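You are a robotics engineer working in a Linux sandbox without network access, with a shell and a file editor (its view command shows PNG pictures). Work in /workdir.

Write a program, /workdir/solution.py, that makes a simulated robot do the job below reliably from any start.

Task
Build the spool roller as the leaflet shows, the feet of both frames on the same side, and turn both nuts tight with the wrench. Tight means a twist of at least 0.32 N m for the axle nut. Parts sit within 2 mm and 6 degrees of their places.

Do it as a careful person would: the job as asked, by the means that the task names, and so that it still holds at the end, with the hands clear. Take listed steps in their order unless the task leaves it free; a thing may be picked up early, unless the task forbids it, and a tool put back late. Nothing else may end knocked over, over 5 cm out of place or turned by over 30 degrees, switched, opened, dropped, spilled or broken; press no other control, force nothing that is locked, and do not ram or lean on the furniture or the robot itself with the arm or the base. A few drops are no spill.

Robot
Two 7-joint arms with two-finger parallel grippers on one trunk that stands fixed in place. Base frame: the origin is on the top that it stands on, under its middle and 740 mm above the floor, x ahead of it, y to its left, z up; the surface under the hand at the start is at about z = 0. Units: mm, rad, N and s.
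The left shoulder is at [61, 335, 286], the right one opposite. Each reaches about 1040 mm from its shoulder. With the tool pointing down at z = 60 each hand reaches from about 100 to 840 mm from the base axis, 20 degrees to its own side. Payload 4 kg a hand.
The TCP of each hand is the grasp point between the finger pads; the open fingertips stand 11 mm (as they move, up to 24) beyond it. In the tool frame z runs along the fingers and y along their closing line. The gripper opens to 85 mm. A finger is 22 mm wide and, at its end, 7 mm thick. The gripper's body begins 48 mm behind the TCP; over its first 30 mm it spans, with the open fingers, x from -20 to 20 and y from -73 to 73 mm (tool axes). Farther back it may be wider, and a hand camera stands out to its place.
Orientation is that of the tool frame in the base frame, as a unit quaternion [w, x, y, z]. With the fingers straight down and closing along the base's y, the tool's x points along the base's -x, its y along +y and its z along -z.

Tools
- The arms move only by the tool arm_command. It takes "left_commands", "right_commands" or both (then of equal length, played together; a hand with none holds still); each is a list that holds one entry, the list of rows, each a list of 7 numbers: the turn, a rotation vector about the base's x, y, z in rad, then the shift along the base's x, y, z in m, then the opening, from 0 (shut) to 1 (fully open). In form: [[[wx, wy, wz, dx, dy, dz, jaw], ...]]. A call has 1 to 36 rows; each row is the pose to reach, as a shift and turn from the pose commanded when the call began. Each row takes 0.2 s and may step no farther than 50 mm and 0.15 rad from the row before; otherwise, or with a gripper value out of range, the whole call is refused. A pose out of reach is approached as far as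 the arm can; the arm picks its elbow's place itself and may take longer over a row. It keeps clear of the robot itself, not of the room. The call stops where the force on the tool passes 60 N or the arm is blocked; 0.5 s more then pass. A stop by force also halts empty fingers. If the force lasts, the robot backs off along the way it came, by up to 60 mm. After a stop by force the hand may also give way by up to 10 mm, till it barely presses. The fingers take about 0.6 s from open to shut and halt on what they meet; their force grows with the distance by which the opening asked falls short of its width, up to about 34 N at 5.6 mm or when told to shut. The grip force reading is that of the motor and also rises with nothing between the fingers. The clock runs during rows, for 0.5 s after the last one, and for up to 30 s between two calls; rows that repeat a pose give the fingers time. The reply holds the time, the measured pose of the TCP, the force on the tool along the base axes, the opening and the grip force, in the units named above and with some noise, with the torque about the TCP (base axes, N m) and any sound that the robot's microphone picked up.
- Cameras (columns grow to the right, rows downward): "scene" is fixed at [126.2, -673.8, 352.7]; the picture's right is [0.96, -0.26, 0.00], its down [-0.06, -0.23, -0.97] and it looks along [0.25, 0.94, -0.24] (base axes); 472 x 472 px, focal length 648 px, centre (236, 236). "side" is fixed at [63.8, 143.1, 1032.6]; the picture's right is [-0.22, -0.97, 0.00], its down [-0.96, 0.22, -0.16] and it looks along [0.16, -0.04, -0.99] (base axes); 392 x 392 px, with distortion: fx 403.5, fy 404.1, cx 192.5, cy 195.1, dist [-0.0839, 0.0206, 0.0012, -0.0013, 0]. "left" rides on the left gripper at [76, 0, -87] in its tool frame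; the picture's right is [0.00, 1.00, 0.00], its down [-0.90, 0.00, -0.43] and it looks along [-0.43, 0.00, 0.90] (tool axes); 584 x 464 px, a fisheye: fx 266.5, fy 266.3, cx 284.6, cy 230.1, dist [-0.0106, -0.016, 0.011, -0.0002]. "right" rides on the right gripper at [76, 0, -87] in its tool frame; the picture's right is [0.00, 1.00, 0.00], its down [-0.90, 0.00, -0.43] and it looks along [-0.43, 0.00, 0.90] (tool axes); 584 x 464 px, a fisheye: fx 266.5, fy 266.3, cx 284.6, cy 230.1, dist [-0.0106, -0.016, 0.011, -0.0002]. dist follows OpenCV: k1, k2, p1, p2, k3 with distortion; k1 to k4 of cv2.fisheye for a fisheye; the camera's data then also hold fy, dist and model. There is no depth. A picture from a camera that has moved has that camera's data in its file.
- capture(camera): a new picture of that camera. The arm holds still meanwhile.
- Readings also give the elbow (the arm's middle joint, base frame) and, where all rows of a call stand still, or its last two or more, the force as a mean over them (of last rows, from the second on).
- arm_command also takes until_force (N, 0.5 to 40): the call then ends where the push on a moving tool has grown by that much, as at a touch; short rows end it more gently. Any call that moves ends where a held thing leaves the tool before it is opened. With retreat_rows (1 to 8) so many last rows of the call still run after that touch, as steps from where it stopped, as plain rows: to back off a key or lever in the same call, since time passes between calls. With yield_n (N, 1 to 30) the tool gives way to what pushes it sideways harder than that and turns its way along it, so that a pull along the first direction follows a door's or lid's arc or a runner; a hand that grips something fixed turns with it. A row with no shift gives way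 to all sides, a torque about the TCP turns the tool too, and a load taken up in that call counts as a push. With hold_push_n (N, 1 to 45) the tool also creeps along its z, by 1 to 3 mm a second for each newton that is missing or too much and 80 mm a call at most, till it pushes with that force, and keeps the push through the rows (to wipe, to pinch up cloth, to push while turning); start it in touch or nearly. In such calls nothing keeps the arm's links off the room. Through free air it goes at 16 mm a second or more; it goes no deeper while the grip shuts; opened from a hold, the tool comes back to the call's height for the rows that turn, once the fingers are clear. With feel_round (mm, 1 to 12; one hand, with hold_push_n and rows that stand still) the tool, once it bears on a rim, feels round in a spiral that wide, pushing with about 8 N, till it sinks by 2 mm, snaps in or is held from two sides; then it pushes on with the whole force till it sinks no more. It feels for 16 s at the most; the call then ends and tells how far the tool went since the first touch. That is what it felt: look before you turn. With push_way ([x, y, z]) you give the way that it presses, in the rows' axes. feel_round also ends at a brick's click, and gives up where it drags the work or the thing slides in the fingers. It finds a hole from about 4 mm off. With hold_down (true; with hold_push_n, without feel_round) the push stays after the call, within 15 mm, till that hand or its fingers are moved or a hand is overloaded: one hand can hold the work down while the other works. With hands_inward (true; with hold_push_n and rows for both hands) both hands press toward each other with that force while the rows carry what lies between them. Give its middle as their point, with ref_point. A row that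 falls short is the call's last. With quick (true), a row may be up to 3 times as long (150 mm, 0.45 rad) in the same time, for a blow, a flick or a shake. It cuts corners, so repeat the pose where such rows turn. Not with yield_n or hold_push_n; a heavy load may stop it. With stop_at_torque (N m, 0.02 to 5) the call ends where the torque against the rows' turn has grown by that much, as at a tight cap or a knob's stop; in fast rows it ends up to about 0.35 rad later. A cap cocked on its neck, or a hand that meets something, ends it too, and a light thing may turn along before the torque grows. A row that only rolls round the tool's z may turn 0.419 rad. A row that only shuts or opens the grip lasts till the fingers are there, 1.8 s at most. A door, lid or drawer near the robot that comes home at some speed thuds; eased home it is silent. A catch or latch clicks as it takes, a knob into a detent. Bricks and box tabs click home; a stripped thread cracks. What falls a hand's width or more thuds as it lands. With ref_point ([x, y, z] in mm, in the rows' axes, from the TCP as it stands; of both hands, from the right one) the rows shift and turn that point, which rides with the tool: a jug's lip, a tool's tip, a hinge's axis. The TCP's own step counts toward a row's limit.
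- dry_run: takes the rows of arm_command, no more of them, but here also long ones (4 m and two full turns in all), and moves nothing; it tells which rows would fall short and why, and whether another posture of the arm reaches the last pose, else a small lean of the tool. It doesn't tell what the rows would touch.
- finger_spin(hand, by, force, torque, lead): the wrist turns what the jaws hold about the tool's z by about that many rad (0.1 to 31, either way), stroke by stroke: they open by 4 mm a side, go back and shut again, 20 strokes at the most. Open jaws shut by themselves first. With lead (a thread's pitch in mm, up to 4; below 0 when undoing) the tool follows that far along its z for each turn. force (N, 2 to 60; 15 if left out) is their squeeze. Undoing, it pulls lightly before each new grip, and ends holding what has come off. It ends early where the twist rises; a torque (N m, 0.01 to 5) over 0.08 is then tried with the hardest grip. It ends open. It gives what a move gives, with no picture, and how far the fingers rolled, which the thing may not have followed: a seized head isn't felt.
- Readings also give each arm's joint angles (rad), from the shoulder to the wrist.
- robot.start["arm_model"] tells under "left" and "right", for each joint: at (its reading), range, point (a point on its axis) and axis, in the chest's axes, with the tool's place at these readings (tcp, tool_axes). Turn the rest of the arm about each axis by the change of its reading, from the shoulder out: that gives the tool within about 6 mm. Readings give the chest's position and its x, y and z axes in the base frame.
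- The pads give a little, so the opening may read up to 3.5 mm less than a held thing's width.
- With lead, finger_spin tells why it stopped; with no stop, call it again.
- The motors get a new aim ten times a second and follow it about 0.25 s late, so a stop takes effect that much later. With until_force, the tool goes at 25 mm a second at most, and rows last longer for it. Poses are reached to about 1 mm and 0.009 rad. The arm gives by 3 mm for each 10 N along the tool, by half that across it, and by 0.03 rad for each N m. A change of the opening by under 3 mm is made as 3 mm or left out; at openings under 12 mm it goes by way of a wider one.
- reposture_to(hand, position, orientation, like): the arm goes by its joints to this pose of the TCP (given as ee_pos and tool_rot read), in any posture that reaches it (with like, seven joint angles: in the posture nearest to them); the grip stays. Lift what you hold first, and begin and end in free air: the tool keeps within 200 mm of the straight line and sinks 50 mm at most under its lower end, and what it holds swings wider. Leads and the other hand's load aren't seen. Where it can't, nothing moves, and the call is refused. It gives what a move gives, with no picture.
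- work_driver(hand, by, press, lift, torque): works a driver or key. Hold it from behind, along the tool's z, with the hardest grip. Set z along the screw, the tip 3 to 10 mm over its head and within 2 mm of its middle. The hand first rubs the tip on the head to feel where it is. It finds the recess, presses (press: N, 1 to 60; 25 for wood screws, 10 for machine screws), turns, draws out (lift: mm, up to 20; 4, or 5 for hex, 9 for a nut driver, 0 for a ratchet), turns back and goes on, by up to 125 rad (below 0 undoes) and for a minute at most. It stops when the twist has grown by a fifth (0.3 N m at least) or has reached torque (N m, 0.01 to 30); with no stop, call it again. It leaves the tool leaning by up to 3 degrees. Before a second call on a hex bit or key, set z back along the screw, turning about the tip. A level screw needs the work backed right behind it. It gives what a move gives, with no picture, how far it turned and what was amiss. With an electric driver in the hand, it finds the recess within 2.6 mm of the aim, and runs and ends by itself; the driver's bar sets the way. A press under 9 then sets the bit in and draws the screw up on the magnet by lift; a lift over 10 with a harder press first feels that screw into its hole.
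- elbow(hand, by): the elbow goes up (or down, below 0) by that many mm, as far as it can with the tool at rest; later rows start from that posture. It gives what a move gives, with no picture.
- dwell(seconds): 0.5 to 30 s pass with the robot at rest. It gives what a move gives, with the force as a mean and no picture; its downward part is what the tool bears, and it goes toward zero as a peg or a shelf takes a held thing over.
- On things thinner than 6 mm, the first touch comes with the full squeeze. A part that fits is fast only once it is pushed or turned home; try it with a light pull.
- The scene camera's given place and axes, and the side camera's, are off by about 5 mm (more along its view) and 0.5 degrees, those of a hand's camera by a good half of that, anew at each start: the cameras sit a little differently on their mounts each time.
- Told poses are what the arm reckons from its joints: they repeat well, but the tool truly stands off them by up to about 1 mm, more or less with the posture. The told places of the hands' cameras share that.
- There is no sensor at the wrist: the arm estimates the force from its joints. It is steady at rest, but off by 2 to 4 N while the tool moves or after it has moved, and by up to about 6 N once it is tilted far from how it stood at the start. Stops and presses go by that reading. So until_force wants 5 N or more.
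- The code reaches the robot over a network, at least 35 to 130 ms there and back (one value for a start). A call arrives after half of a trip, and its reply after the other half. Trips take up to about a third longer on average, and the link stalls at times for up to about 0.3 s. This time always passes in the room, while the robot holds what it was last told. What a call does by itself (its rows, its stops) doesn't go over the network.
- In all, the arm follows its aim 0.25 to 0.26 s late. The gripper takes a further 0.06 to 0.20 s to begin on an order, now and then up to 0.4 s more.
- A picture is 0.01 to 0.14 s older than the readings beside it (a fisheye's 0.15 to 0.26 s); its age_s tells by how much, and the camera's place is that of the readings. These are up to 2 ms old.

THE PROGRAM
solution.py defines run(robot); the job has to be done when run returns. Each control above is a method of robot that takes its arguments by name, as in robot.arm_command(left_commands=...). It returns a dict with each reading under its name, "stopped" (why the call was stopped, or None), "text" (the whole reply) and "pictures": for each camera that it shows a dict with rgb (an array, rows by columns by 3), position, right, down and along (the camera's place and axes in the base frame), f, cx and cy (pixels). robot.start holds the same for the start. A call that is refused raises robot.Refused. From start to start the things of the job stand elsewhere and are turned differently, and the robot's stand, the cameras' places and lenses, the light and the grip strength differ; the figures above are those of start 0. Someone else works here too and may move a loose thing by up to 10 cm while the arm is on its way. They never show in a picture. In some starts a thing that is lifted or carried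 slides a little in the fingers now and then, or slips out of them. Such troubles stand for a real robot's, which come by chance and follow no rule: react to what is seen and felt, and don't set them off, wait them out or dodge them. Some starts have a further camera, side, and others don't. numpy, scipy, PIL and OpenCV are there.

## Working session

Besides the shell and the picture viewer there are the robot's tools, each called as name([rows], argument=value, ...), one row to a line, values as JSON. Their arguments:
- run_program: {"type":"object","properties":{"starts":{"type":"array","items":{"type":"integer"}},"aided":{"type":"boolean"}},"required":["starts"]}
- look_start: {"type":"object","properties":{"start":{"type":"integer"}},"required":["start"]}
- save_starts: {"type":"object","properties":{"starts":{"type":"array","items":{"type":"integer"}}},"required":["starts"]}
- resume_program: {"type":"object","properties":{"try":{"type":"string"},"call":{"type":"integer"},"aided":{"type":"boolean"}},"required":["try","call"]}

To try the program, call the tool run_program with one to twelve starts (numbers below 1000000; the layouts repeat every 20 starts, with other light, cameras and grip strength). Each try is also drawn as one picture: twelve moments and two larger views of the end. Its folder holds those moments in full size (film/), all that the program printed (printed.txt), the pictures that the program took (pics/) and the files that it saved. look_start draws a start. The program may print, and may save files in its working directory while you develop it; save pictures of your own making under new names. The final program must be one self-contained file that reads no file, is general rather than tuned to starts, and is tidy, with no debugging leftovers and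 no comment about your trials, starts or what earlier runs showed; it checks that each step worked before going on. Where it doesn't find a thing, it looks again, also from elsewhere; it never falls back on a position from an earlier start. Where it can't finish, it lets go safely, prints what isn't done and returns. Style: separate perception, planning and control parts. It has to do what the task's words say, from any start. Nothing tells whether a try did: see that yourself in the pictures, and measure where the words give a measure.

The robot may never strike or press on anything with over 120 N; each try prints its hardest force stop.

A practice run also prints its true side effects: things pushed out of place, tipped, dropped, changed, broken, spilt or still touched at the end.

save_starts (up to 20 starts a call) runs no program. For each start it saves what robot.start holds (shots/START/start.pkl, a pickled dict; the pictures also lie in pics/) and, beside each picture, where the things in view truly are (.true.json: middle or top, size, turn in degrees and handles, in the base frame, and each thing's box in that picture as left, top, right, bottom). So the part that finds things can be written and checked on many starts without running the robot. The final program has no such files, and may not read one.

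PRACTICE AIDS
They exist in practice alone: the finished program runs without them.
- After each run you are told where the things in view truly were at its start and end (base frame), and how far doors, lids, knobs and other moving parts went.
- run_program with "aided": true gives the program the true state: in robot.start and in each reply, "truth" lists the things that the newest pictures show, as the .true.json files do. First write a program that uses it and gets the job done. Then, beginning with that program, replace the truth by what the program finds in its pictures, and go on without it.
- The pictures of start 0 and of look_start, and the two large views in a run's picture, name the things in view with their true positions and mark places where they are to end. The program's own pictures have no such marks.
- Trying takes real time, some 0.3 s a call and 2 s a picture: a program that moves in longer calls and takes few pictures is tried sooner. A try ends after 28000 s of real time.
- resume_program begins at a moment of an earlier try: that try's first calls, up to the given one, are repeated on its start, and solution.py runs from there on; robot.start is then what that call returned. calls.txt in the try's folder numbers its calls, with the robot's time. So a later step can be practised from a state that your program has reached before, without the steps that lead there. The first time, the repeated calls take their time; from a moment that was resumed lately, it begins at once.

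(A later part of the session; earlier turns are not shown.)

```bash
cd /workdir && ls && wc -l src/*.py && cat src/a_geometry.py
```

```text
__pycache__
build.sh
dev
pics
runs
shots
solution.py
src
src_v1
src_v2
src_v3
start0
summ.py
  264 src/a_geometry.py
  501 src/b_perception.py
  448 src/c_planning.py
  138 src/d_control.py
  521 src/e_job.py
 1872 total
"""Builds the spool roller from its kit and tightens both nuts with the spanner.

Lengths are in mm, angles in rad, forces in N; poses are in the robot's base frame.
The parts of this file: geometry and the kit, perception, planning, control, the job.
"""
import itertools
from dataclasses import dataclass, field, replace
from functools import cached_property, lru_cache

import cv2
import numpy as np
from scipy import ndimage
from scipy.spatial.transform import Rotation

# ======================================================================================
# Geometry and the kit
# ======================================================================================

UP = np.array([0.0, 0.0, 1.0])
DEG = np.pi / 180


class Trouble(Exception):
    """A step did not work."""


class NoRoom(Trouble):
    """No pose is both in reach and clear for what is to be done at a place."""

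    def __init__(self, what, place):
        super().__init__(f"found no way to {what}")
        self.place = place


def turn(vector):
    return Rotation.from_rotvec(np.asarray(vector, float)).as_matrix()


def turn_vector(matrix):
    return Rotation.from_matrix(matrix).as_rotvec()


def turn_z(angle):
    return turn(UP * angle)


def turn_y(angle):
    return turn([0, angle, 0])


def unit(vectors):
    return vectors / np.maximum(np.linalg.norm(vectors, axis=-1, keepdims=True), 1e-9)


def heading(vector):
    return np.arctan2(vector[1], vector[0])


def way(angle):
    return np.array([np.cos(angle), np.sin(angle), 0.0])


def wrap(angle, period=2 * np.pi):
    return (angle + period / 2) % period - period / 2


def at_height(point, z):
    return np.array([point[0], point[1], z])


def apart(a, b):
    """Distance as seen from above."""
    return np.hypot(a[0] - b[0], a[1] - b[1])


class Prism:
    """A convex outline (counter-clockwise, in its body's xy plane) drawn out along z."""

    def __init__(self, outline, low, high):
        self.outline, self.low, self.high = np.array(outline, float), low, high
        count = len(self.outline)
        edges = np.roll(self.outline, -1, axis=0) - self.outline
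        sides = unit(np.c_[edges[:, 1], -edges[:, 0], np.zeros(count)])
        self.normals = np.vstack([sides, UP, -UP])
        self.offsets = np.r_[np.sum(sides[:, :2] * self.outline, axis=1), high, -low]
        self.corners = np.vstack([np.c_[self.outline, np.full(count, z)] for z in (low, high)])

    def entry(self, eye, rays):
        """How far along each ray from the eye the prism begins; infinite where it is missed."""
        slope = rays @ self.normals.T
        along = (self.offsets - self.normals @ eye) / np.where(abs(slope) < 1e-9, 1e-9, slope)
        enter = np.where(slope < 0, along, -np.inf).max(axis=1)
        leave = np.where(slope >= 0, along, np.inf).min(axis=1)
        return np.where((enter <= leave + 1e-6) & (leave > 0), enter, np.inf)

    def contour(self, eye, step):
        """Points of the silhouette seen from the eye: their tangents, their outward directions,
        and how wide the side face looks that lies between each of them and the nearer end face."""
        count = len(self.outline)
        facing = self.normals @ eye > self.offsets
        sides, here = facing[:count], np.arange(count)
        ahead = (here + 1) % count
        pairs = np.vstack([np.c_[here, ahead][sides != facing[count + 1]],
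                           np.c_[here, ahead][sides != facing[count]] + count,
                           np.c_[here, here + count][sides != np.roll(sides, 1)]])
        starts, spans = self.corners[pairs[:, 0]], np.diff(self.corners[pairs], axis=1)[:, 0]
        shares = np.ceil(np.linalg.norm(spans, axis=1) / step).astype(int)
        edge = np.repeat(np.arange(len(pairs)), shares)
        part = (np.arange(len(edge)) - np.repeat(np.cumsum(shares) - shares, shares) + 0.5) / shares[edge]
        points, tangents = starts[edge] + part[:, None] * spans[edge], unit(spans[edge])
        outward = unit(np.cross(tangents, points - eye))
        outward *= np.sign(np.sum(outward * (points - self.corners.mean(axis=0)), axis=1))[:, None]
        farther = facing[count] & (points[:, 2] == self.low) | facing[count + 1] & (points[:, 2] == self.high)
        return points, tangents, outward, farther * (self.high - self.low) * abs(outward[:, 2])


def circle(radius, count):
    angles = np.arange(count) * 2 * np.pi / count
    return radius * np.c_[np.cos(angles), np.sin(angles), np.zeros(count)]


def disc(radius, low, high, x=0.0, y=0.0, corners=24):
    return Prism(circle(radius, corners)[:, :2] + [x, y], low, high)


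def box(x, y, z):
    return Prism([(x[0], y[0]), (x[1], y[0]), (x[1], y[1]), (x[0], y[1])], *z)


def frame_plate():
    """Either frame: x runs through its two holes, and its feet point along -y."""
    foot = np.array([(48.0, -32), (72, -32), (64, -14), (36, -14)])
    return [box((36, 64), (-14, 14), (-4, 4)), box((-64, -36), (-14, 14), (-4, 4)),
            box((-36, 36), (-14, 4), (-4, 4)), Prism(foot, -4, 4), Prism(foot[::-1] * [-1, 1], -4, 4)]


def on_handle(points):
    """Points given from the spanner's ring along its handle, in the axes of its jaw."""
    return (np.asarray(points, float) - [SPANNER_LENGTH, 0]) @ turn_z(JAW_ANGLE)[:2, :2]


def spanner(thick):
    """The spanner, or only its upper faces: the origin lies where a nut sits in the jaw, and x points out of that."""
    stations = [(8, 5.8), (30, 5.2), (70, 5.6), (110, 6.8), (138, 8.8)]
    pieces = [(on_handle([(a, -p), (b, -q), (b, q), (a, p)]), 2) for (a, p), (b, q) in zip(stations, stations[1:])]
    pieces.append((on_handle(circle(10.4, 24)[:, :2]), 4.5))
    for flat in np.array([90, 150, 210, 270]) * DEG:        # the head lies behind four flats of the nut
        angles = flat + np.linspace(-1, 1, 9) * np.arccos((6.9 + 1.9 * np.cos(flat)) / 14.5)
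        pieces.append((14.5 * np.c_[np.cos(angles), np.sin(angles)] - [1.9, 0], 3))
    return [Prism(outline, -half if thick else half, half) for outline, half in pieces]


@dataclass(eq=False)
class Kind:
    name: str
    colour: str             # the colour feature that sets it off
    seen: list              # the prisms that show this colour
    solid: list             # the prisms that take up room
    height: float = 0.0
    width: float = 0.0      # between the fingers
    holders: tuple = ()     # where the board has a peg or rest for it: x, y, height of its middle, yaw
    holes: tuple = ()       # rims in its upper face inside which the colour ends
    covers: tuple = ()      # those of its solid prisms that may hide the coloured ones

    @cached_property
    def corners(self):
        return np.vstack([prism.corners for prism in self.solid])


BOARD_TOP = 14.0
AXLE_TIP = 126.0
AXLE_X = (-50.0, 50.0)
THREAD_PITCH = 1.25
SPANNER_LENGTH = 150.0      # from the middle of its ring to that of its jaw
JAW_ANGLE = 15 * DEG

AXLES = [disc(4, 4, 108, x, corners=12) for x in AXLE_X]
NEST = [box(x, y, (-4, 3)) for x, y in (((-31, 31), (4.3, 12)), ((-31, 31), (-22, -14.3)),
                                        ((64.3, 72), (-13, 10)), ((-72, -64.3), (-13, 10)))]
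SPOOL = [disc(18, -34, -30), disc(15, -30, 30), disc(18, 30, 34)]
AXLE_FRAME = Kind("axle frame", "teal", frame_plate(), frame_plate() + AXLES + NEST, 8, covers=(*AXLES, *NEST))
SIDE_FRAME = Kind("side frame", "blue", frame_plate(), frame_plate(), 8, 18, ((200, 75, 28, 0),))
SPACER = Kind("spacer", "yellow", [disc(6.5, -4, 4)], [disc(6.5, -4, 4)], 8, 13,
              tuple((x, -74.5, 18, 0) for x in (-135.5, -180, -224.5, -269)))
ROLLER = Kind("roller", "orange", SPOOL, SPOOL, 68, 36)
BEARING = Kind("bearing", "red", [disc(9.1, 3.5, 3.5)], [disc(11, -3.5, 3.5)], 7, 22,
               tuple((x, -15, 22.5, 0) for x in (-118, -168, -218, -268)), (disc(6.1, 3.5, 3.5),))
NUT = Kind("nut", "steel", [disc(7.5, 3.25, 3.25, corners=6)], [disc(7.5, -3.25, 3.25, corners=6)], 6.5, 13,
           tuple((x, 0, 25.25, 30 * DEG) for x in (150, 205)))
SPANNER = Kind("spanner", "steel", spanner(False), spanner(True), 9, 13.5, ((269, -68, 28, JAW_ANGLE),),
               (disc(7.2, 4.5, 4.5, *on_handle([0, 0])),))
PLANK = box((-300, 300), (-110, 110), (-7, 7))
FIXTURES = ([disc(3.5, 7, 18, x, y, 8) for x, y, *_ in BEARING.holders + NUT.holders]
            + [disc(3.5, 7, 15, x, y, 8) for x, y, *_ in SPACER.holders]
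            + [box((x - 5, x + 5), (-81, -55), (7, 19)) for x in (160, 228)]
            + [box((x - 5, x + 5), (57, 83), (7, 17)) for x in (178, 222)])
BOARD = Kind("board", "wood", [PLANK], [PLANK, *FIXTURES], BOARD_TOP)

# The leaflet's steps: each kind of part with the height of its middle, and where along the frame it goes.
STEPS = [(SPACER, 26.0, AXLE_X), (BEARING, 33.5, AXLE_X), (ROLLER, 65.0, AXLE_X), (BEARING, 96.5, AXLE_X),
         (SPACER, 104.0, AXLE_X), (SIDE_FRAME, 112.0, (0.0,)), (NUT, 119.25, AXLE_X)]


@dataclass(eq=False)
class Body:
    kind: Kind
    place: np.ndarray
    axes: np.ndarray
    score: float = 0.0      # how well it matched the pictures
    shown: float = 0.0      # and what share of its outline the best of them showed

    def to_world(self, points):
        return np.asarray(points, float) @ self.axes.T + self.place

    def to_local(self, points):
        return (points - self.place) @ self.axes

    def corners(self):
        return self.to_world(self.kind.corners)

    def entry(self, eye, rays, prisms=None):
        eye, rays = self.to_local(eye), rays @ self.axes
        return np.min([prism.entry(eye, rays) for prism in prisms or self.kind.solid], axis=0)

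    def within(self, carrier):
        """The same body in the axes of something that has a place and axes."""
        return replace(self, place=(self.place - carrier.place) @ carrier.axes, axes=carrier.axes.T @ self.axes)

    def carried_by(self, carrier):
        return replace(self, place=carrier.axes @ self.place + carrier.place, axes=carrier.axes @ self.axes)

    @property
    def upright(self):
        return abs(self.axes[2, 2]) > 0.9

    @property
    def yaw(self):
        return heading(self.axes[:, 0])


def beyond_board(board, points):
    """How far points lie outside the board as seen from above; below zero where they are over it."""
    return np.max(abs(board.to_local(points)[..., :2]) - PLANK.outline.max(axis=0), axis=-1)


def floor_under(board, point):
    return BOARD_TOP if beyond_board(board, point) < 1.5 else 0.0


def finger_reach(width):
    """How far the fingertips stand beyond the TCP at this opening."""
    return np.sqrt(57.5 ** 2 - (width / 2 - 5.6) ** 2) - 33.1


def finger_boxes(width, wider=0.0):
    """Pads, finger backs and links from this opening to a wider one, as ranges along the tool's x, y and z."""
    tip, inner, outer = finger_reach(width), width / 2, max(width, wider) / 2
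    one_side = [((-11, 11), (inner, outer + 7.5), (tip - 18, tip)),
                ((-12, 12), (inner, outer + 15), (tip - 38, tip - 18)),
                ((-19, 19), (inner, outer + 31), (tip - 60, tip - 38)),
                ((-20, 20), (0, max(outer + 31, 62)), (-100, min(tip - 60, -42)))]
    return [(x, side, z) for x, y, z in one_side for side in (y, (-y[1], -y[0]))]
```

```bash
cd /workdir && cat src/e_job.py
```

```text
# ======================================================================================
# The job
# ======================================================================================

TRIES = 7
SEATED = 2.5            # a part counts as on its seat when it is seen no higher than this
FELT_SEATED = 1.6       # or when it is felt no higher than this
PUSH_OPENINGS = {SPACER: 10.0, BEARING: 11.0, ROLLER: 23.0, SIDE_FRAME: 0.0, NUT: 11.0}
PUSH_FORCE = 38.0
PUSH_TILT = 34 * DEG    # leaning so, the fingertips reach down an axle that is longer than they are
SPANNER_TWIST = 0.6
OVERVIEWS = [(400, -170, 340), (400, -20, 340), (400, 130, 340)]
STATIONS = [(x, -25, 312) for x in (-250, -90, 80, 220)]        # places for the camera, in the board's axes
FAR_STATIONS = [(-380, -60, 330), (-200, -170, 330), (60, -170, 330), (330, -110, 330), (330, 90, 330),
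                (60, 110, 330), (-200, 110, 330)]
PROBES = np.vstack([np.zeros((1, 3)), circle(1.3, 6)[[0, 3, 1, 4, 2, 5]], circle(2.6, 10)])


class Job:
    def __init__(self, robot):
        self.scene = Scene()
        self.arms = [Arm(robot, side) for side in ("right", "left")]
        self.planner = Planner(self.scene, self.arms)
        self.grasp = None       # by which the working arm holds its part
        self.tight = []         # the nuts that the spanner has been turned on far enough

    # ---------------------------------------------------------------- getting about

    def travel(self, goal, opening=None):
        arm = self.arm
        route = self.planner.route(arm, goal, arm.width if opening is None else opening)
        if opening is not None:
            if arm.place[2] < TRAVEL_FLOOR + 15:        # the fingers keep their opening till they are clear
                top = max(k for k, pose in enumerate(route) if k == 0 or apart(pose.place, arm.place) < 0.5)
                arm.move(route[:top + 1])
                route = route[top:]
            arm.opening = opening
        arm.move(route)

    def rest(self, arm):
        goal = arm.limb.rest()
        if self.scene.frame:
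            arm.move(self.planner.route(arm, goal, arm.width))
        else:
            lifted = arm.pose.at(max(arm.place[2], OVERVIEWS[0][2]))
            arm.move(line(arm.pose, lifted) + arm.limb.swing(lifted, arm.roll, goal))
        arm.resting = True

    def use(self, arm):
        for other in self.arms:
            if other is not arm and not other.resting:
                self.rest(other)
        self.arm, arm.resting = arm, False
        if self.scene.frame and not arm.calibrated:
            self.calibrate([])

    def look_from(self, eye, arms, yaw=None):
        arm, pose = self.planner.lookout(arms, eye, yaw)
        self.use(arm)
        self.travel(pose, FULLY_OPEN)
        return arm.look()

    def station(self, place):
        return at_height(self.scene.board.to_world(place), place[2])

    # ---------------------------------------------------------------- finding things

    def survey(self):
        """Finds the board, the leaflet and the parts."""
        arm, scene, views = self.arm, self.scene, []
        self.use(arm)
        arm.opening = FULLY_OPEN
        arm.go(arm.pose.at(max(arm.place[2], OVERVIEWS[0][2])), ROW_SHIFT)
        for roll, higher in ((320 * DEG, 0), (250 * DEG, 90), (160 * DEG, 90)):
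            for place in sorted(np.array(OVERVIEWS) + higher * UP, key=lambda place: apart(place, arm.place)):
                arm.move(arm.limb.swing(arm.pose, arm.roll, Pose(place, heading(place - arm.limb.shoulder) + roll)))
                views.append(arm.look())
            if scene.find_frame(views):
                break
        else:
            raise Trouble("the axle frame was not found")
        scene.leaflet = find_leaflet(views, scene.board)
        for kind in (ROLLER, SIDE_FRAME):
            scene.find_parts(kind, views)
        stations = self.calibrate(views)
        scene.leaflet = find_leaflet(views[-3:] + stations, scene.board) or scene.leaflet
        scene.loose = []
        for kind in (ROLLER, SIDE_FRAME, BEARING, SPANNER, NUT, SPACER):
            scene.find_parts(kind, stations)

    def calibrate(self, views):
        """Looks along the board and at the frame from all sides to learn how the camera sits; gives the former views."""
        arm, scene = self.arm, self.scene
        arm.calibrated = True
        eyes = [self.station(place) for place in STATIONS]
        eyes = eyes if apart(eyes[0], arm.place) < apart(eyes[-1], arm.place) else eyes[::-1]
        stations = [self.look_from(eye, [arm], scene.board.yaw + np.pi / 2) for eye in eyes]
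        views = views + stations
        rolls = [(5.6, 165, 0), (4.2, 200, 40), (2.7, 165, 0), (1.3, 200, 30)]
        for roll, z, aside in rolls if arm.roll > np.pi else rolls[::-1]:
            yaw = heading(scene.frame.place - arm.limb.shoulder) + roll
            self.travel(Pose(at_height(scene.frame.place + aside * way(yaw), z), yaw))
            views.append(arm.look())
        frame, board = calibrate(arm.mount, views, [scene.frame, scene.board], scene.bodies()[2:])
        scene.move_frame(frame)
        scene.board = board
        return stations

    def find_part(self, kind, near):
        """A loose part of this kind; where none is known, the hands look about for one."""
        scene = self.scene
        for ring in (STATIONS, FAR_STATIONS, STATIONS + FAR_STATIONS):
            eyes = [self.station(place) for place in ring]
            while eyes and not scene.parts(kind):
                eyes.sort(key=lambda eye: apart(eye, near))
                facing = scene.board.yaw + (np.pi / 2 if len(ring) <= len(FAR_STATIONS) else -np.pi / 2)
                view = self.look_from(eyes.pop(0), self.arms, facing)
                scene.follow_rollers(view)
                scene.find_parts(kind, [view])
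            scene.emptied = [] if ring is FAR_STATIONS and not scene.parts(kind) else scene.emptied
        if not scene.parts(kind):
            raise Trouble(f"no {kind.name} was found")
        return min(scene.parts(kind), key=lambda part: apart(part.place, near))

    def find_frame_again(self):
        for higher in (0, 80):
            if self.scene.find_frame([self.look_from(self.station((x, -25, 330 + higher)), [self.arm]) for x in (-70, 70)]):
                return
        raise Trouble("the axle frame is not to be seen")

    def inspect(self, seat):
        """How far above its seat a part sits on the axle, or None if there is none."""
        scene, arm = self.scene, self.arm
        if seat.kind is NUT:
            return self.feel_nut(seat)
        for aside in (None, 70 * DEG, 70 * DEG):
            place = seat.carried_by(scene.frame).place
            if aside is None and apart(arm.place, place) < 15 and apart(arm.pose.to_world(CAMERA_PLACE), place) > 60:
                view = arm.look()
            else:
                yaw = arm.pose.yaw + (aside or 0)
                view = self.look_from(at_height(place - 95 * way(yaw), 252), [arm], yaw)
            height = scene.height_over(seat, view) if scene.refit_frame(view, [seat.carried_by(scene.frame)]) else None
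            if height is not None:
                return height
        return None

    def feel_nut(self, seat):
        """The same for a nut, which does not show well on the frame: the fingertips touch it, astride the axle."""
        arm, goal = self.planner.spinning(seat.carried_by(self.scene.frame).place + NUT.height / 2 * UP)
        self.reach_over(arm, goal, PUSH_OPENINGS[NUT])
        arm.touch(goal.shifted(-5 * UP), 6, 18)
        height = arm.place[2] - goal.place[2]
        self.leave_push()
        return height if height > -3 else None

    # ---------------------------------------------------------------- taking and laying down

    def take(self, kind, near, seat=None):
        """Takes the part of a kind that is nearest to a place, after a fresh look at it from above."""
        scene, planner = self.scene, self.planner
        for _ in range(6):
            part = self.find_part(kind, near)
            near, grasp = part.place, planner.grasp(part, seat and seat.carried_by(scene.frame))
            self.use(grasp.arm)
            self.travel(planner.over(grasp), opening_for(grasp.width))
            view = self.arm.look()
            scene.follow_rollers(view)
            part = scene.look_again(part, view)
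            if part is None:
                planner.shunned.append(grasp.pose)
                continue
            near, grasp = part.place, planner.grasp(part, seat and seat.carried_by(scene.frame))
            pose = self.arm.pose
            if grasp.arm is self.arm and apart(grasp.pose.place, pose.place) < 12 \
                    and np.hypot(wrap(grasp.pose.yaw - pose.yaw), grasp.pose.tilt - pose.tilt) < 20 * DEG:
                return self.pick(part, grasp)
        raise Trouble(f"the {kind.name} could not be taken")

    def fetch(self, kind, seat):
        """Takes a part so that it can go on its seat; one that lies badly is first put in a better place."""
        for _ in range(5):
            self.take(kind, self.arm.place, seat)
            if self.grasp.direct:
                return
            self.lay_down()
        raise Trouble(f"the {kind.name} could not be stood up")

    def make_room(self, place):
        """Moves a roller away that crowds this place; else forgets the part there, so that it is looked for anew."""
        scene = self.scene
        if any(1 < apart(roller.place, place) < 130 for roller in scene.parts(ROLLER)):
            self.take(ROLLER, place)
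            self.lay_down()
        else:
            scene.loose = [part for part in scene.loose if apart(part.place, place) > 1]

    def pick(self, part, grasp):
        arm = self.arm
        arm.opening = opening_for(grasp.width)
        arm.go(grasp.pose.at(arm.place[2]))
        arm.touch(grasp.pose, 10, 3)
        if arm.place[2] < grasp.pose.place[2] + 3:
            arm.grip(0)
            if -3.5 < arm.width - grasp.width < 2.5 or (arm.width > 5 and not part.upright):
                arm.held = part.within(arm.pose)
                arm.held.place[1] = grasp.held.place[1]
                self.grasp = replace(grasp, held=arm.held)
                self.scene.take(part)
                arm.rise(16, 8)
                return
            arm.release()
        self.planner.shunned.append(grasp.pose)
        self.scene.loose.remove(part)
        raise Trouble(f"the fingers missed the {part.kind.name}")

    def lay_down(self):
        pose, part = self.planner.laying_down(self.grasp)
        self.put(pose, part)

    def put(self, pose, part):
        """Lowers the held part till it touches, near this pose, and lets it go."""
        arm = self.arm
        self.travel(pose.at(pose.place[2] + LOOK_FLOOR - BOARD_TOP))
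        arm.touch(pose.shifted(-2 * UP), 6)
        if arm.place[2] > pose.place[2] + 12:
            self.planner.shunned.append(pose)
            raise Trouble(f"something is in the way of the {part.kind.name}")
        arm.release()
        self.scene.loose.append(part)
        arm.rise(45, 12)

    # ---------------------------------------------------------------- mounting

    def hover(self, seat):
        """Holds the part over the axles, looks at both, and gives the pose that has it on its seat."""
        arm, scene = self.arm, self.scene
        for _ in range(2):
            goal = self.planner.seating(self.grasp, seat.carried_by(scene.frame))
            self.travel(self.sunk(goal, AXLE_TIP - TRAVEL_FLOOR))
            view = arm.look()
            if scene.refit_frame(view, [arm.held.carried_by(view.hand[0])]):
                arm.held = scene.in_hand(arm.held, view) if seat.kind is not SPANNER else arm.held
                target = seat.carried_by(scene.frame)
                turn_by = wrap(target.yaw - arm.held.carried_by(goal).yaw, FLAT) * (seat.kind in (SIDE_FRAME, SPANNER))
                return Pose.putting(arm.held.place, target.place, goal.yaw + turn_by, goal.tilt)
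            self.find_frame_again()
        raise Trouble("the axle frame is not where it was")

    def depth(self, pose):
        """How far below the axles' tips the held part reaches at this pose."""
        return AXLE_TIP - pose.to_world(self.arm.held.place)[2] + self.arm.held.kind.height / 2

    def sunk(self, pose, depth):
        return pose.shifted((self.depth(pose) - depth) * UP)

    def feel_for(self, goal, above, below, what):
        """Lowers the held part from above a pose till it gets below it, trying round about; gives the pose as it proved."""
        arm = self.arm
        for probe in PROBES:
            trial = goal.shifted(turn_z(goal.yaw) @ probe)
            arm.go(trial.shifted(above * UP))
            arm.touch(trial.shifted(-(below + 4) * UP), 6, above + 4)
            if arm.place[2] < goal.place[2] - below:
                return trial
            arm.rise(3)
        raise Trouble(f"the {arm.held.kind.name} does not go on the {what}")

    def feel_tip(self, on_tip):
        """Touches the axle's tip with the held part's rim; gives the pose at the height that this proves."""
        arm, aside = self.arm, on_tip.shifted(4.5 * on_tip.axes[:, 1])
        arm.go(aside.shifted(4 * UP))
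        if not arm.touch(aside.shifted(-6 * UP), 6, 10):
            raise Trouble(f"the {arm.held.kind.name} did not meet the axle")
        on_tip = on_tip.at(arm.place[2])
        arm.rise(3)
        return on_tip

    def thread_on(self, seat):
        """Puts the held part on its axle and lets it go there."""
        arm, kind = self.arm, seat.kind
        goal = self.hover(seat)
        on_tip = self.sunk(goal, 0)
        if kind is BEARING:         # it grips the axle, so the fingers only start it
            self.feel_for(self.feel_tip(on_tip), 3, 0.8, "axle")
            arm.press(arm.aimed, 20)
        elif kind is NUT:           # one long stroke starts it on the thread
            self.feel_for(self.feel_tip(on_tip), 3, 0.8, "axle")
            arm.nudge(-1.3 * UP)
            arm.spin(arm.roll - UNWOUND)
        else:
            goal = self.feel_for(on_tip, 3, 7, "axle").at(goal.place[2])
            arm.touch(goal.at(max(goal.place[2] - 4, LOWEST_OVER_AXLE)), 8, 10)
            if kind is ROLLER and arm.place[2] > goal.place[2] + 3.5:
                arm.rise(3)
                self.feel_for(goal.shifted(6 * UP), 3, 2.5, "bearing")
        arm.release()
        self.clear_axle()

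    def clear_axle(self):
        arm = self.arm
        arm.rise(max(TRAVEL_FLOOR - arm.pose.lowest(hand_points(0, round(arm.width))[0]), 0), 25)

    def reach_over(self, arm, goal, opening):
        """Brings the fingertips over an axle, straight above a pose."""
        self.use(arm)
        self.travel(goal.shifted((TRAVEL_FLOOR - goal.lowest(hand_points(0, round(opening))[0])) * UP), opening)

    def run_down(self, seat, height):
        """Spins a nut down from so high till it is snug, then eases it back so that its flats are known."""
        part = seat.carried_by(self.scene.frame)
        for _ in range(4):
            arm, goal = self.planner.spinning(part.place + (height - 1.2) * UP)
            self.reach_over(arm, goal, opening_for(NUT.width))
            arm.touch(goal, 10, 0)
            snug = arm.spin_down(2 * np.pi * max(height, 0) / THREAD_PITCH + 4)
            if snug:
                arm.grip(0)
                arm.spin(-FLAT)
                seat.axes = turn_z(arm.pose.yaw - self.scene.frame.yaw)
            self.leave_push()
            height = self.feel_nut(seat)
            if height is None:
                raise Trouble("the nut is not on its thread")
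            if snug and height < FELT_SEATED + 0.5:
                return
        raise Trouble("the nut does not go down to the frame")

    def push(self, goal, force, height):
        """Pushes a part from so high down to a hard stop at this pose; tells how far above that it stayed."""
        height = self.arm.press(goal, force, height)
        if height > 1 and force == PUSH_FORCE:      # a tight fit: go on from a load that is already there
            self.arm.nudge(-6 * UP)
            height = self.arm.press(goal, force, height)
        return height

    def push_home(self, seat, height):
        """Pushes a part down with the fingertips astride the axle; tells how far above its seat it was felt to stay."""
        part = seat.carried_by(self.scene.frame)
        opening, top = PUSH_OPENINGS[seat.kind], part.place + part.kind.height / 2 * UP
        force = PUSH_FORCE if seat.kind is BEARING else 15
        short = max(LOWEST_OVER_AXLE - finger_reach(opening) - top[2], 0)       # by which an upright hand falls short
        if not short or height > short + 25:
            arm, goal = self.planner.pushing(top + short * UP, opening, 0)
            tip = goal.shifted((AXLE_TIP - top[2] - short) * UP)
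            proud = top[2] + height - AXLE_TIP
            self.reach_over(arm, goal, 0 if proud > -3 else opening)
            if proud > -3:      # shut fingers bring it level with the tip
                self.push(tip, force, proud)
                arm.go(tip.shifted(4 * UP))
                arm.grip(opening)
                height -= proud
            arm.go(tip.shifted(2.5 * UP))
            height = short + (arm.press(goal, force, height - short, False) if short else self.push(goal, force, height))
            self.leave_push()
        if short and height <= short + 25:
            arm, goal = self.planner.pushing(top, opening, PUSH_TILT)
            self.reach_over(arm, goal, opening + 12)
            arm.go(goal.shifted((height + 14) * UP))
            arm.grip(opening)
            height = self.push(goal, force, height)
            self.leave_push()
        return height

    def leave_push(self):
        """The fingers open first: under load they may have folded in on the axle."""
        self.arm.grip(min(self.arm.width + 12, FULLY_OPEN))
        self.clear_axle()

    def centre_roller(self, seat):
        """Pinches the top of a roller from two sides, which sets it straight round its axle."""
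        top = at_height(seat.carried_by(self.scene.frame).place, 86)
        for yaw in self.scene.frame.yaw + np.array([45, 135]) * DEG:
            arm, goal = self.planner.pinching(top, ROLLER.width, yaw)
            self.reach_over(arm, goal, ROLLER.width + 16)
            arm.touch(goal, 10, 0)
            arm.grip(0)
            arm.release()
            self.clear_axle()

    def send_home(self, seat, height):
        """Gets a part that is on the axle, so high over its seat, down onto it."""
        if seat.kind is NUT:
            self.run_down(seat, height)
        elif seat.kind in (BEARING, ROLLER) or height > SEATED:
            height = self.push_home(seat, height)
            if FELT_SEATED < height < 9 and seat.kind in (BEARING, ROLLER) and seat.place[2] > 40:
                self.centre_roller(seat)
                height = self.push_home(seat, height)
            if not -2.5 < height < FELT_SEATED:
                raise Trouble(f"the {seat.kind.name} is not down on its seat")

    def mount(self, seat):
        """Gets one part onto its seat, whatever comes between."""
        height = None
        for _ in range(TRIES):
            if height is None:
                if not self.attempt(self.fetch, seat.kind, seat):
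                    continue
                started = self.attempt(self.thread_on, seat)
                height = self.inspect(seat)
                if height is None and started and seat.kind is BEARING:     # it may sit askew on the tip
                    self.attempt(self.push_home, seat, AXLE_TIP + BEARING.height - seat.carried_by(self.scene.frame).place[2])
                    height = self.inspect(seat)
            if height is not None:
                if self.attempt(self.send_home, seat, height):
                    self.scene.mounted.append(seat)
                    return
                height = self.inspect(seat)
        raise Trouble(f"a {seat.kind.name} could not be mounted")

    def attempt(self, step, *arguments):
        """Tells whether a step worked; if not, the hand is free again."""
        try:
            step(*arguments)
            return True
        except Trouble as trouble:
            self.recover(trouble)
            return False

    def recover(self, trouble):
        print(f"Trying again: {trouble}.")
        for _ in range(3):
            try:
                self.free_hand()
                if isinstance(trouble, NoRoom) and trouble.place is not None:
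                    self.make_room(trouble.place)
                return
            except Trouble as further:
                print(f"Trying again: {further}.")
        raise trouble

    def free_hand(self):
        if self.arm.held:
            self.lay_down()
        else:
            self.arm.release()
            self.clear_axle()

    # ---------------------------------------------------------------- tightening

    @staticmethod
    def jaw_seat(nut):
        """The spanner with its jaw on a nut and bearing lightly on the frame."""
        return replace(nut, kind=SPANNER, place=nut.place - 0.5 * UP)

    def tighten(self, nut):
        """Turns a nut flat by flat with the spanner's jaw till it is tight."""
        arm = self.arm
        on = self.hover(self.jaw_seat(nut))
        jaw = arm.held.carried_by(on)
        off = on.shifted(-JAW_CLEAR * way(jaw.yaw))
        arm.go(off.at(arm.place[2]))
        arm.touch(off, 8, 8)
        on, off = (pose.at(max(pose.place[2], arm.place[2] - 0.5)) for pose in (on, off))
        for _ in range(8):
            arm.follow(line(arm.aimed, on.shifted(-0.7 * way(jaw.yaw)), 2), until_force=8)
            tight = self.stroke(jaw.place)
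            corner = arm.held.carried_by(arm.pose).yaw
            nut.axes = turn_z(corner - self.scene.frame.yaw)
            arm.move(line(arm.aimed, arm.aimed.shifted(-JAW_CLEAR * way(corner)), 4))
            if tight:
                self.tight.append(nut)
                return self.clear_axle()
            back = arm.aimed
            arm.move([back.turned(angle, jaw.place) for angle in np.linspace(0, wrap(off.yaw - back.yaw), 11)[1:]])
        raise Trouble("the nut did not get tight")

    def stroke(self, pivot):
        """Turns the spanner by one flat, or till the nut is tight, and takes the load off it; tells whether it is tight."""
        arm, start = self.arm, self.arm.aimed
        free = arm.twist_about(pivot)
        for angle in np.arange(0.04, FLAT + 0.08, 0.04):
            arm.follow([start.turned(-angle, pivot)] * 2)
            tight = arm.twist_about(pivot) - free > SPANNER_TWIST
            if tight:
                break
        arm.follow([start.turned((0.12 if tight else 0.06) - angle, pivot)] * 2)
        return tight

    def tighten_both(self):
        nuts = [part for part in self.scene.mounted if part.kind is NUT and part not in self.tight]
        if nuts:
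            self.fetch(SPANNER, self.jaw_seat(nuts[0]))
            for nut in nuts:
                self.tighten(nut)
            self.lay_down()

    # ---------------------------------------------------------------- all of it

    def build(self):
        self.survey()
        for kind, z, places in STEPS:
            for x in places:
                self.mount(self.scene.seat(kind, z, x))
        if not any(self.attempt(self.tighten_both) for _ in range(TRIES)):
            raise Trouble("the work with the spanner could not be finished")

    def withdraw(self):
        """Lets go of what the hand still holds and takes the arms out of the way."""
        for _ in range(3):
            try:
                if self.arm.held:
                    self.lay_down()
                for arm in self.arms:
                    if not arm.resting:
                        self.rest(arm)
                return
            except (Trouble, self.arm.robot.Refused) as trouble:
                print(f"While withdrawing: {trouble}.")


def run(robot):
    job = Job(robot)
    try:
        job.build()
        print("The spool roller is built and both nuts are tight.")
    except (Trouble, robot.Refused) as trouble:
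        print(f"Not done: {trouble}.")
    job.withdraw()
```

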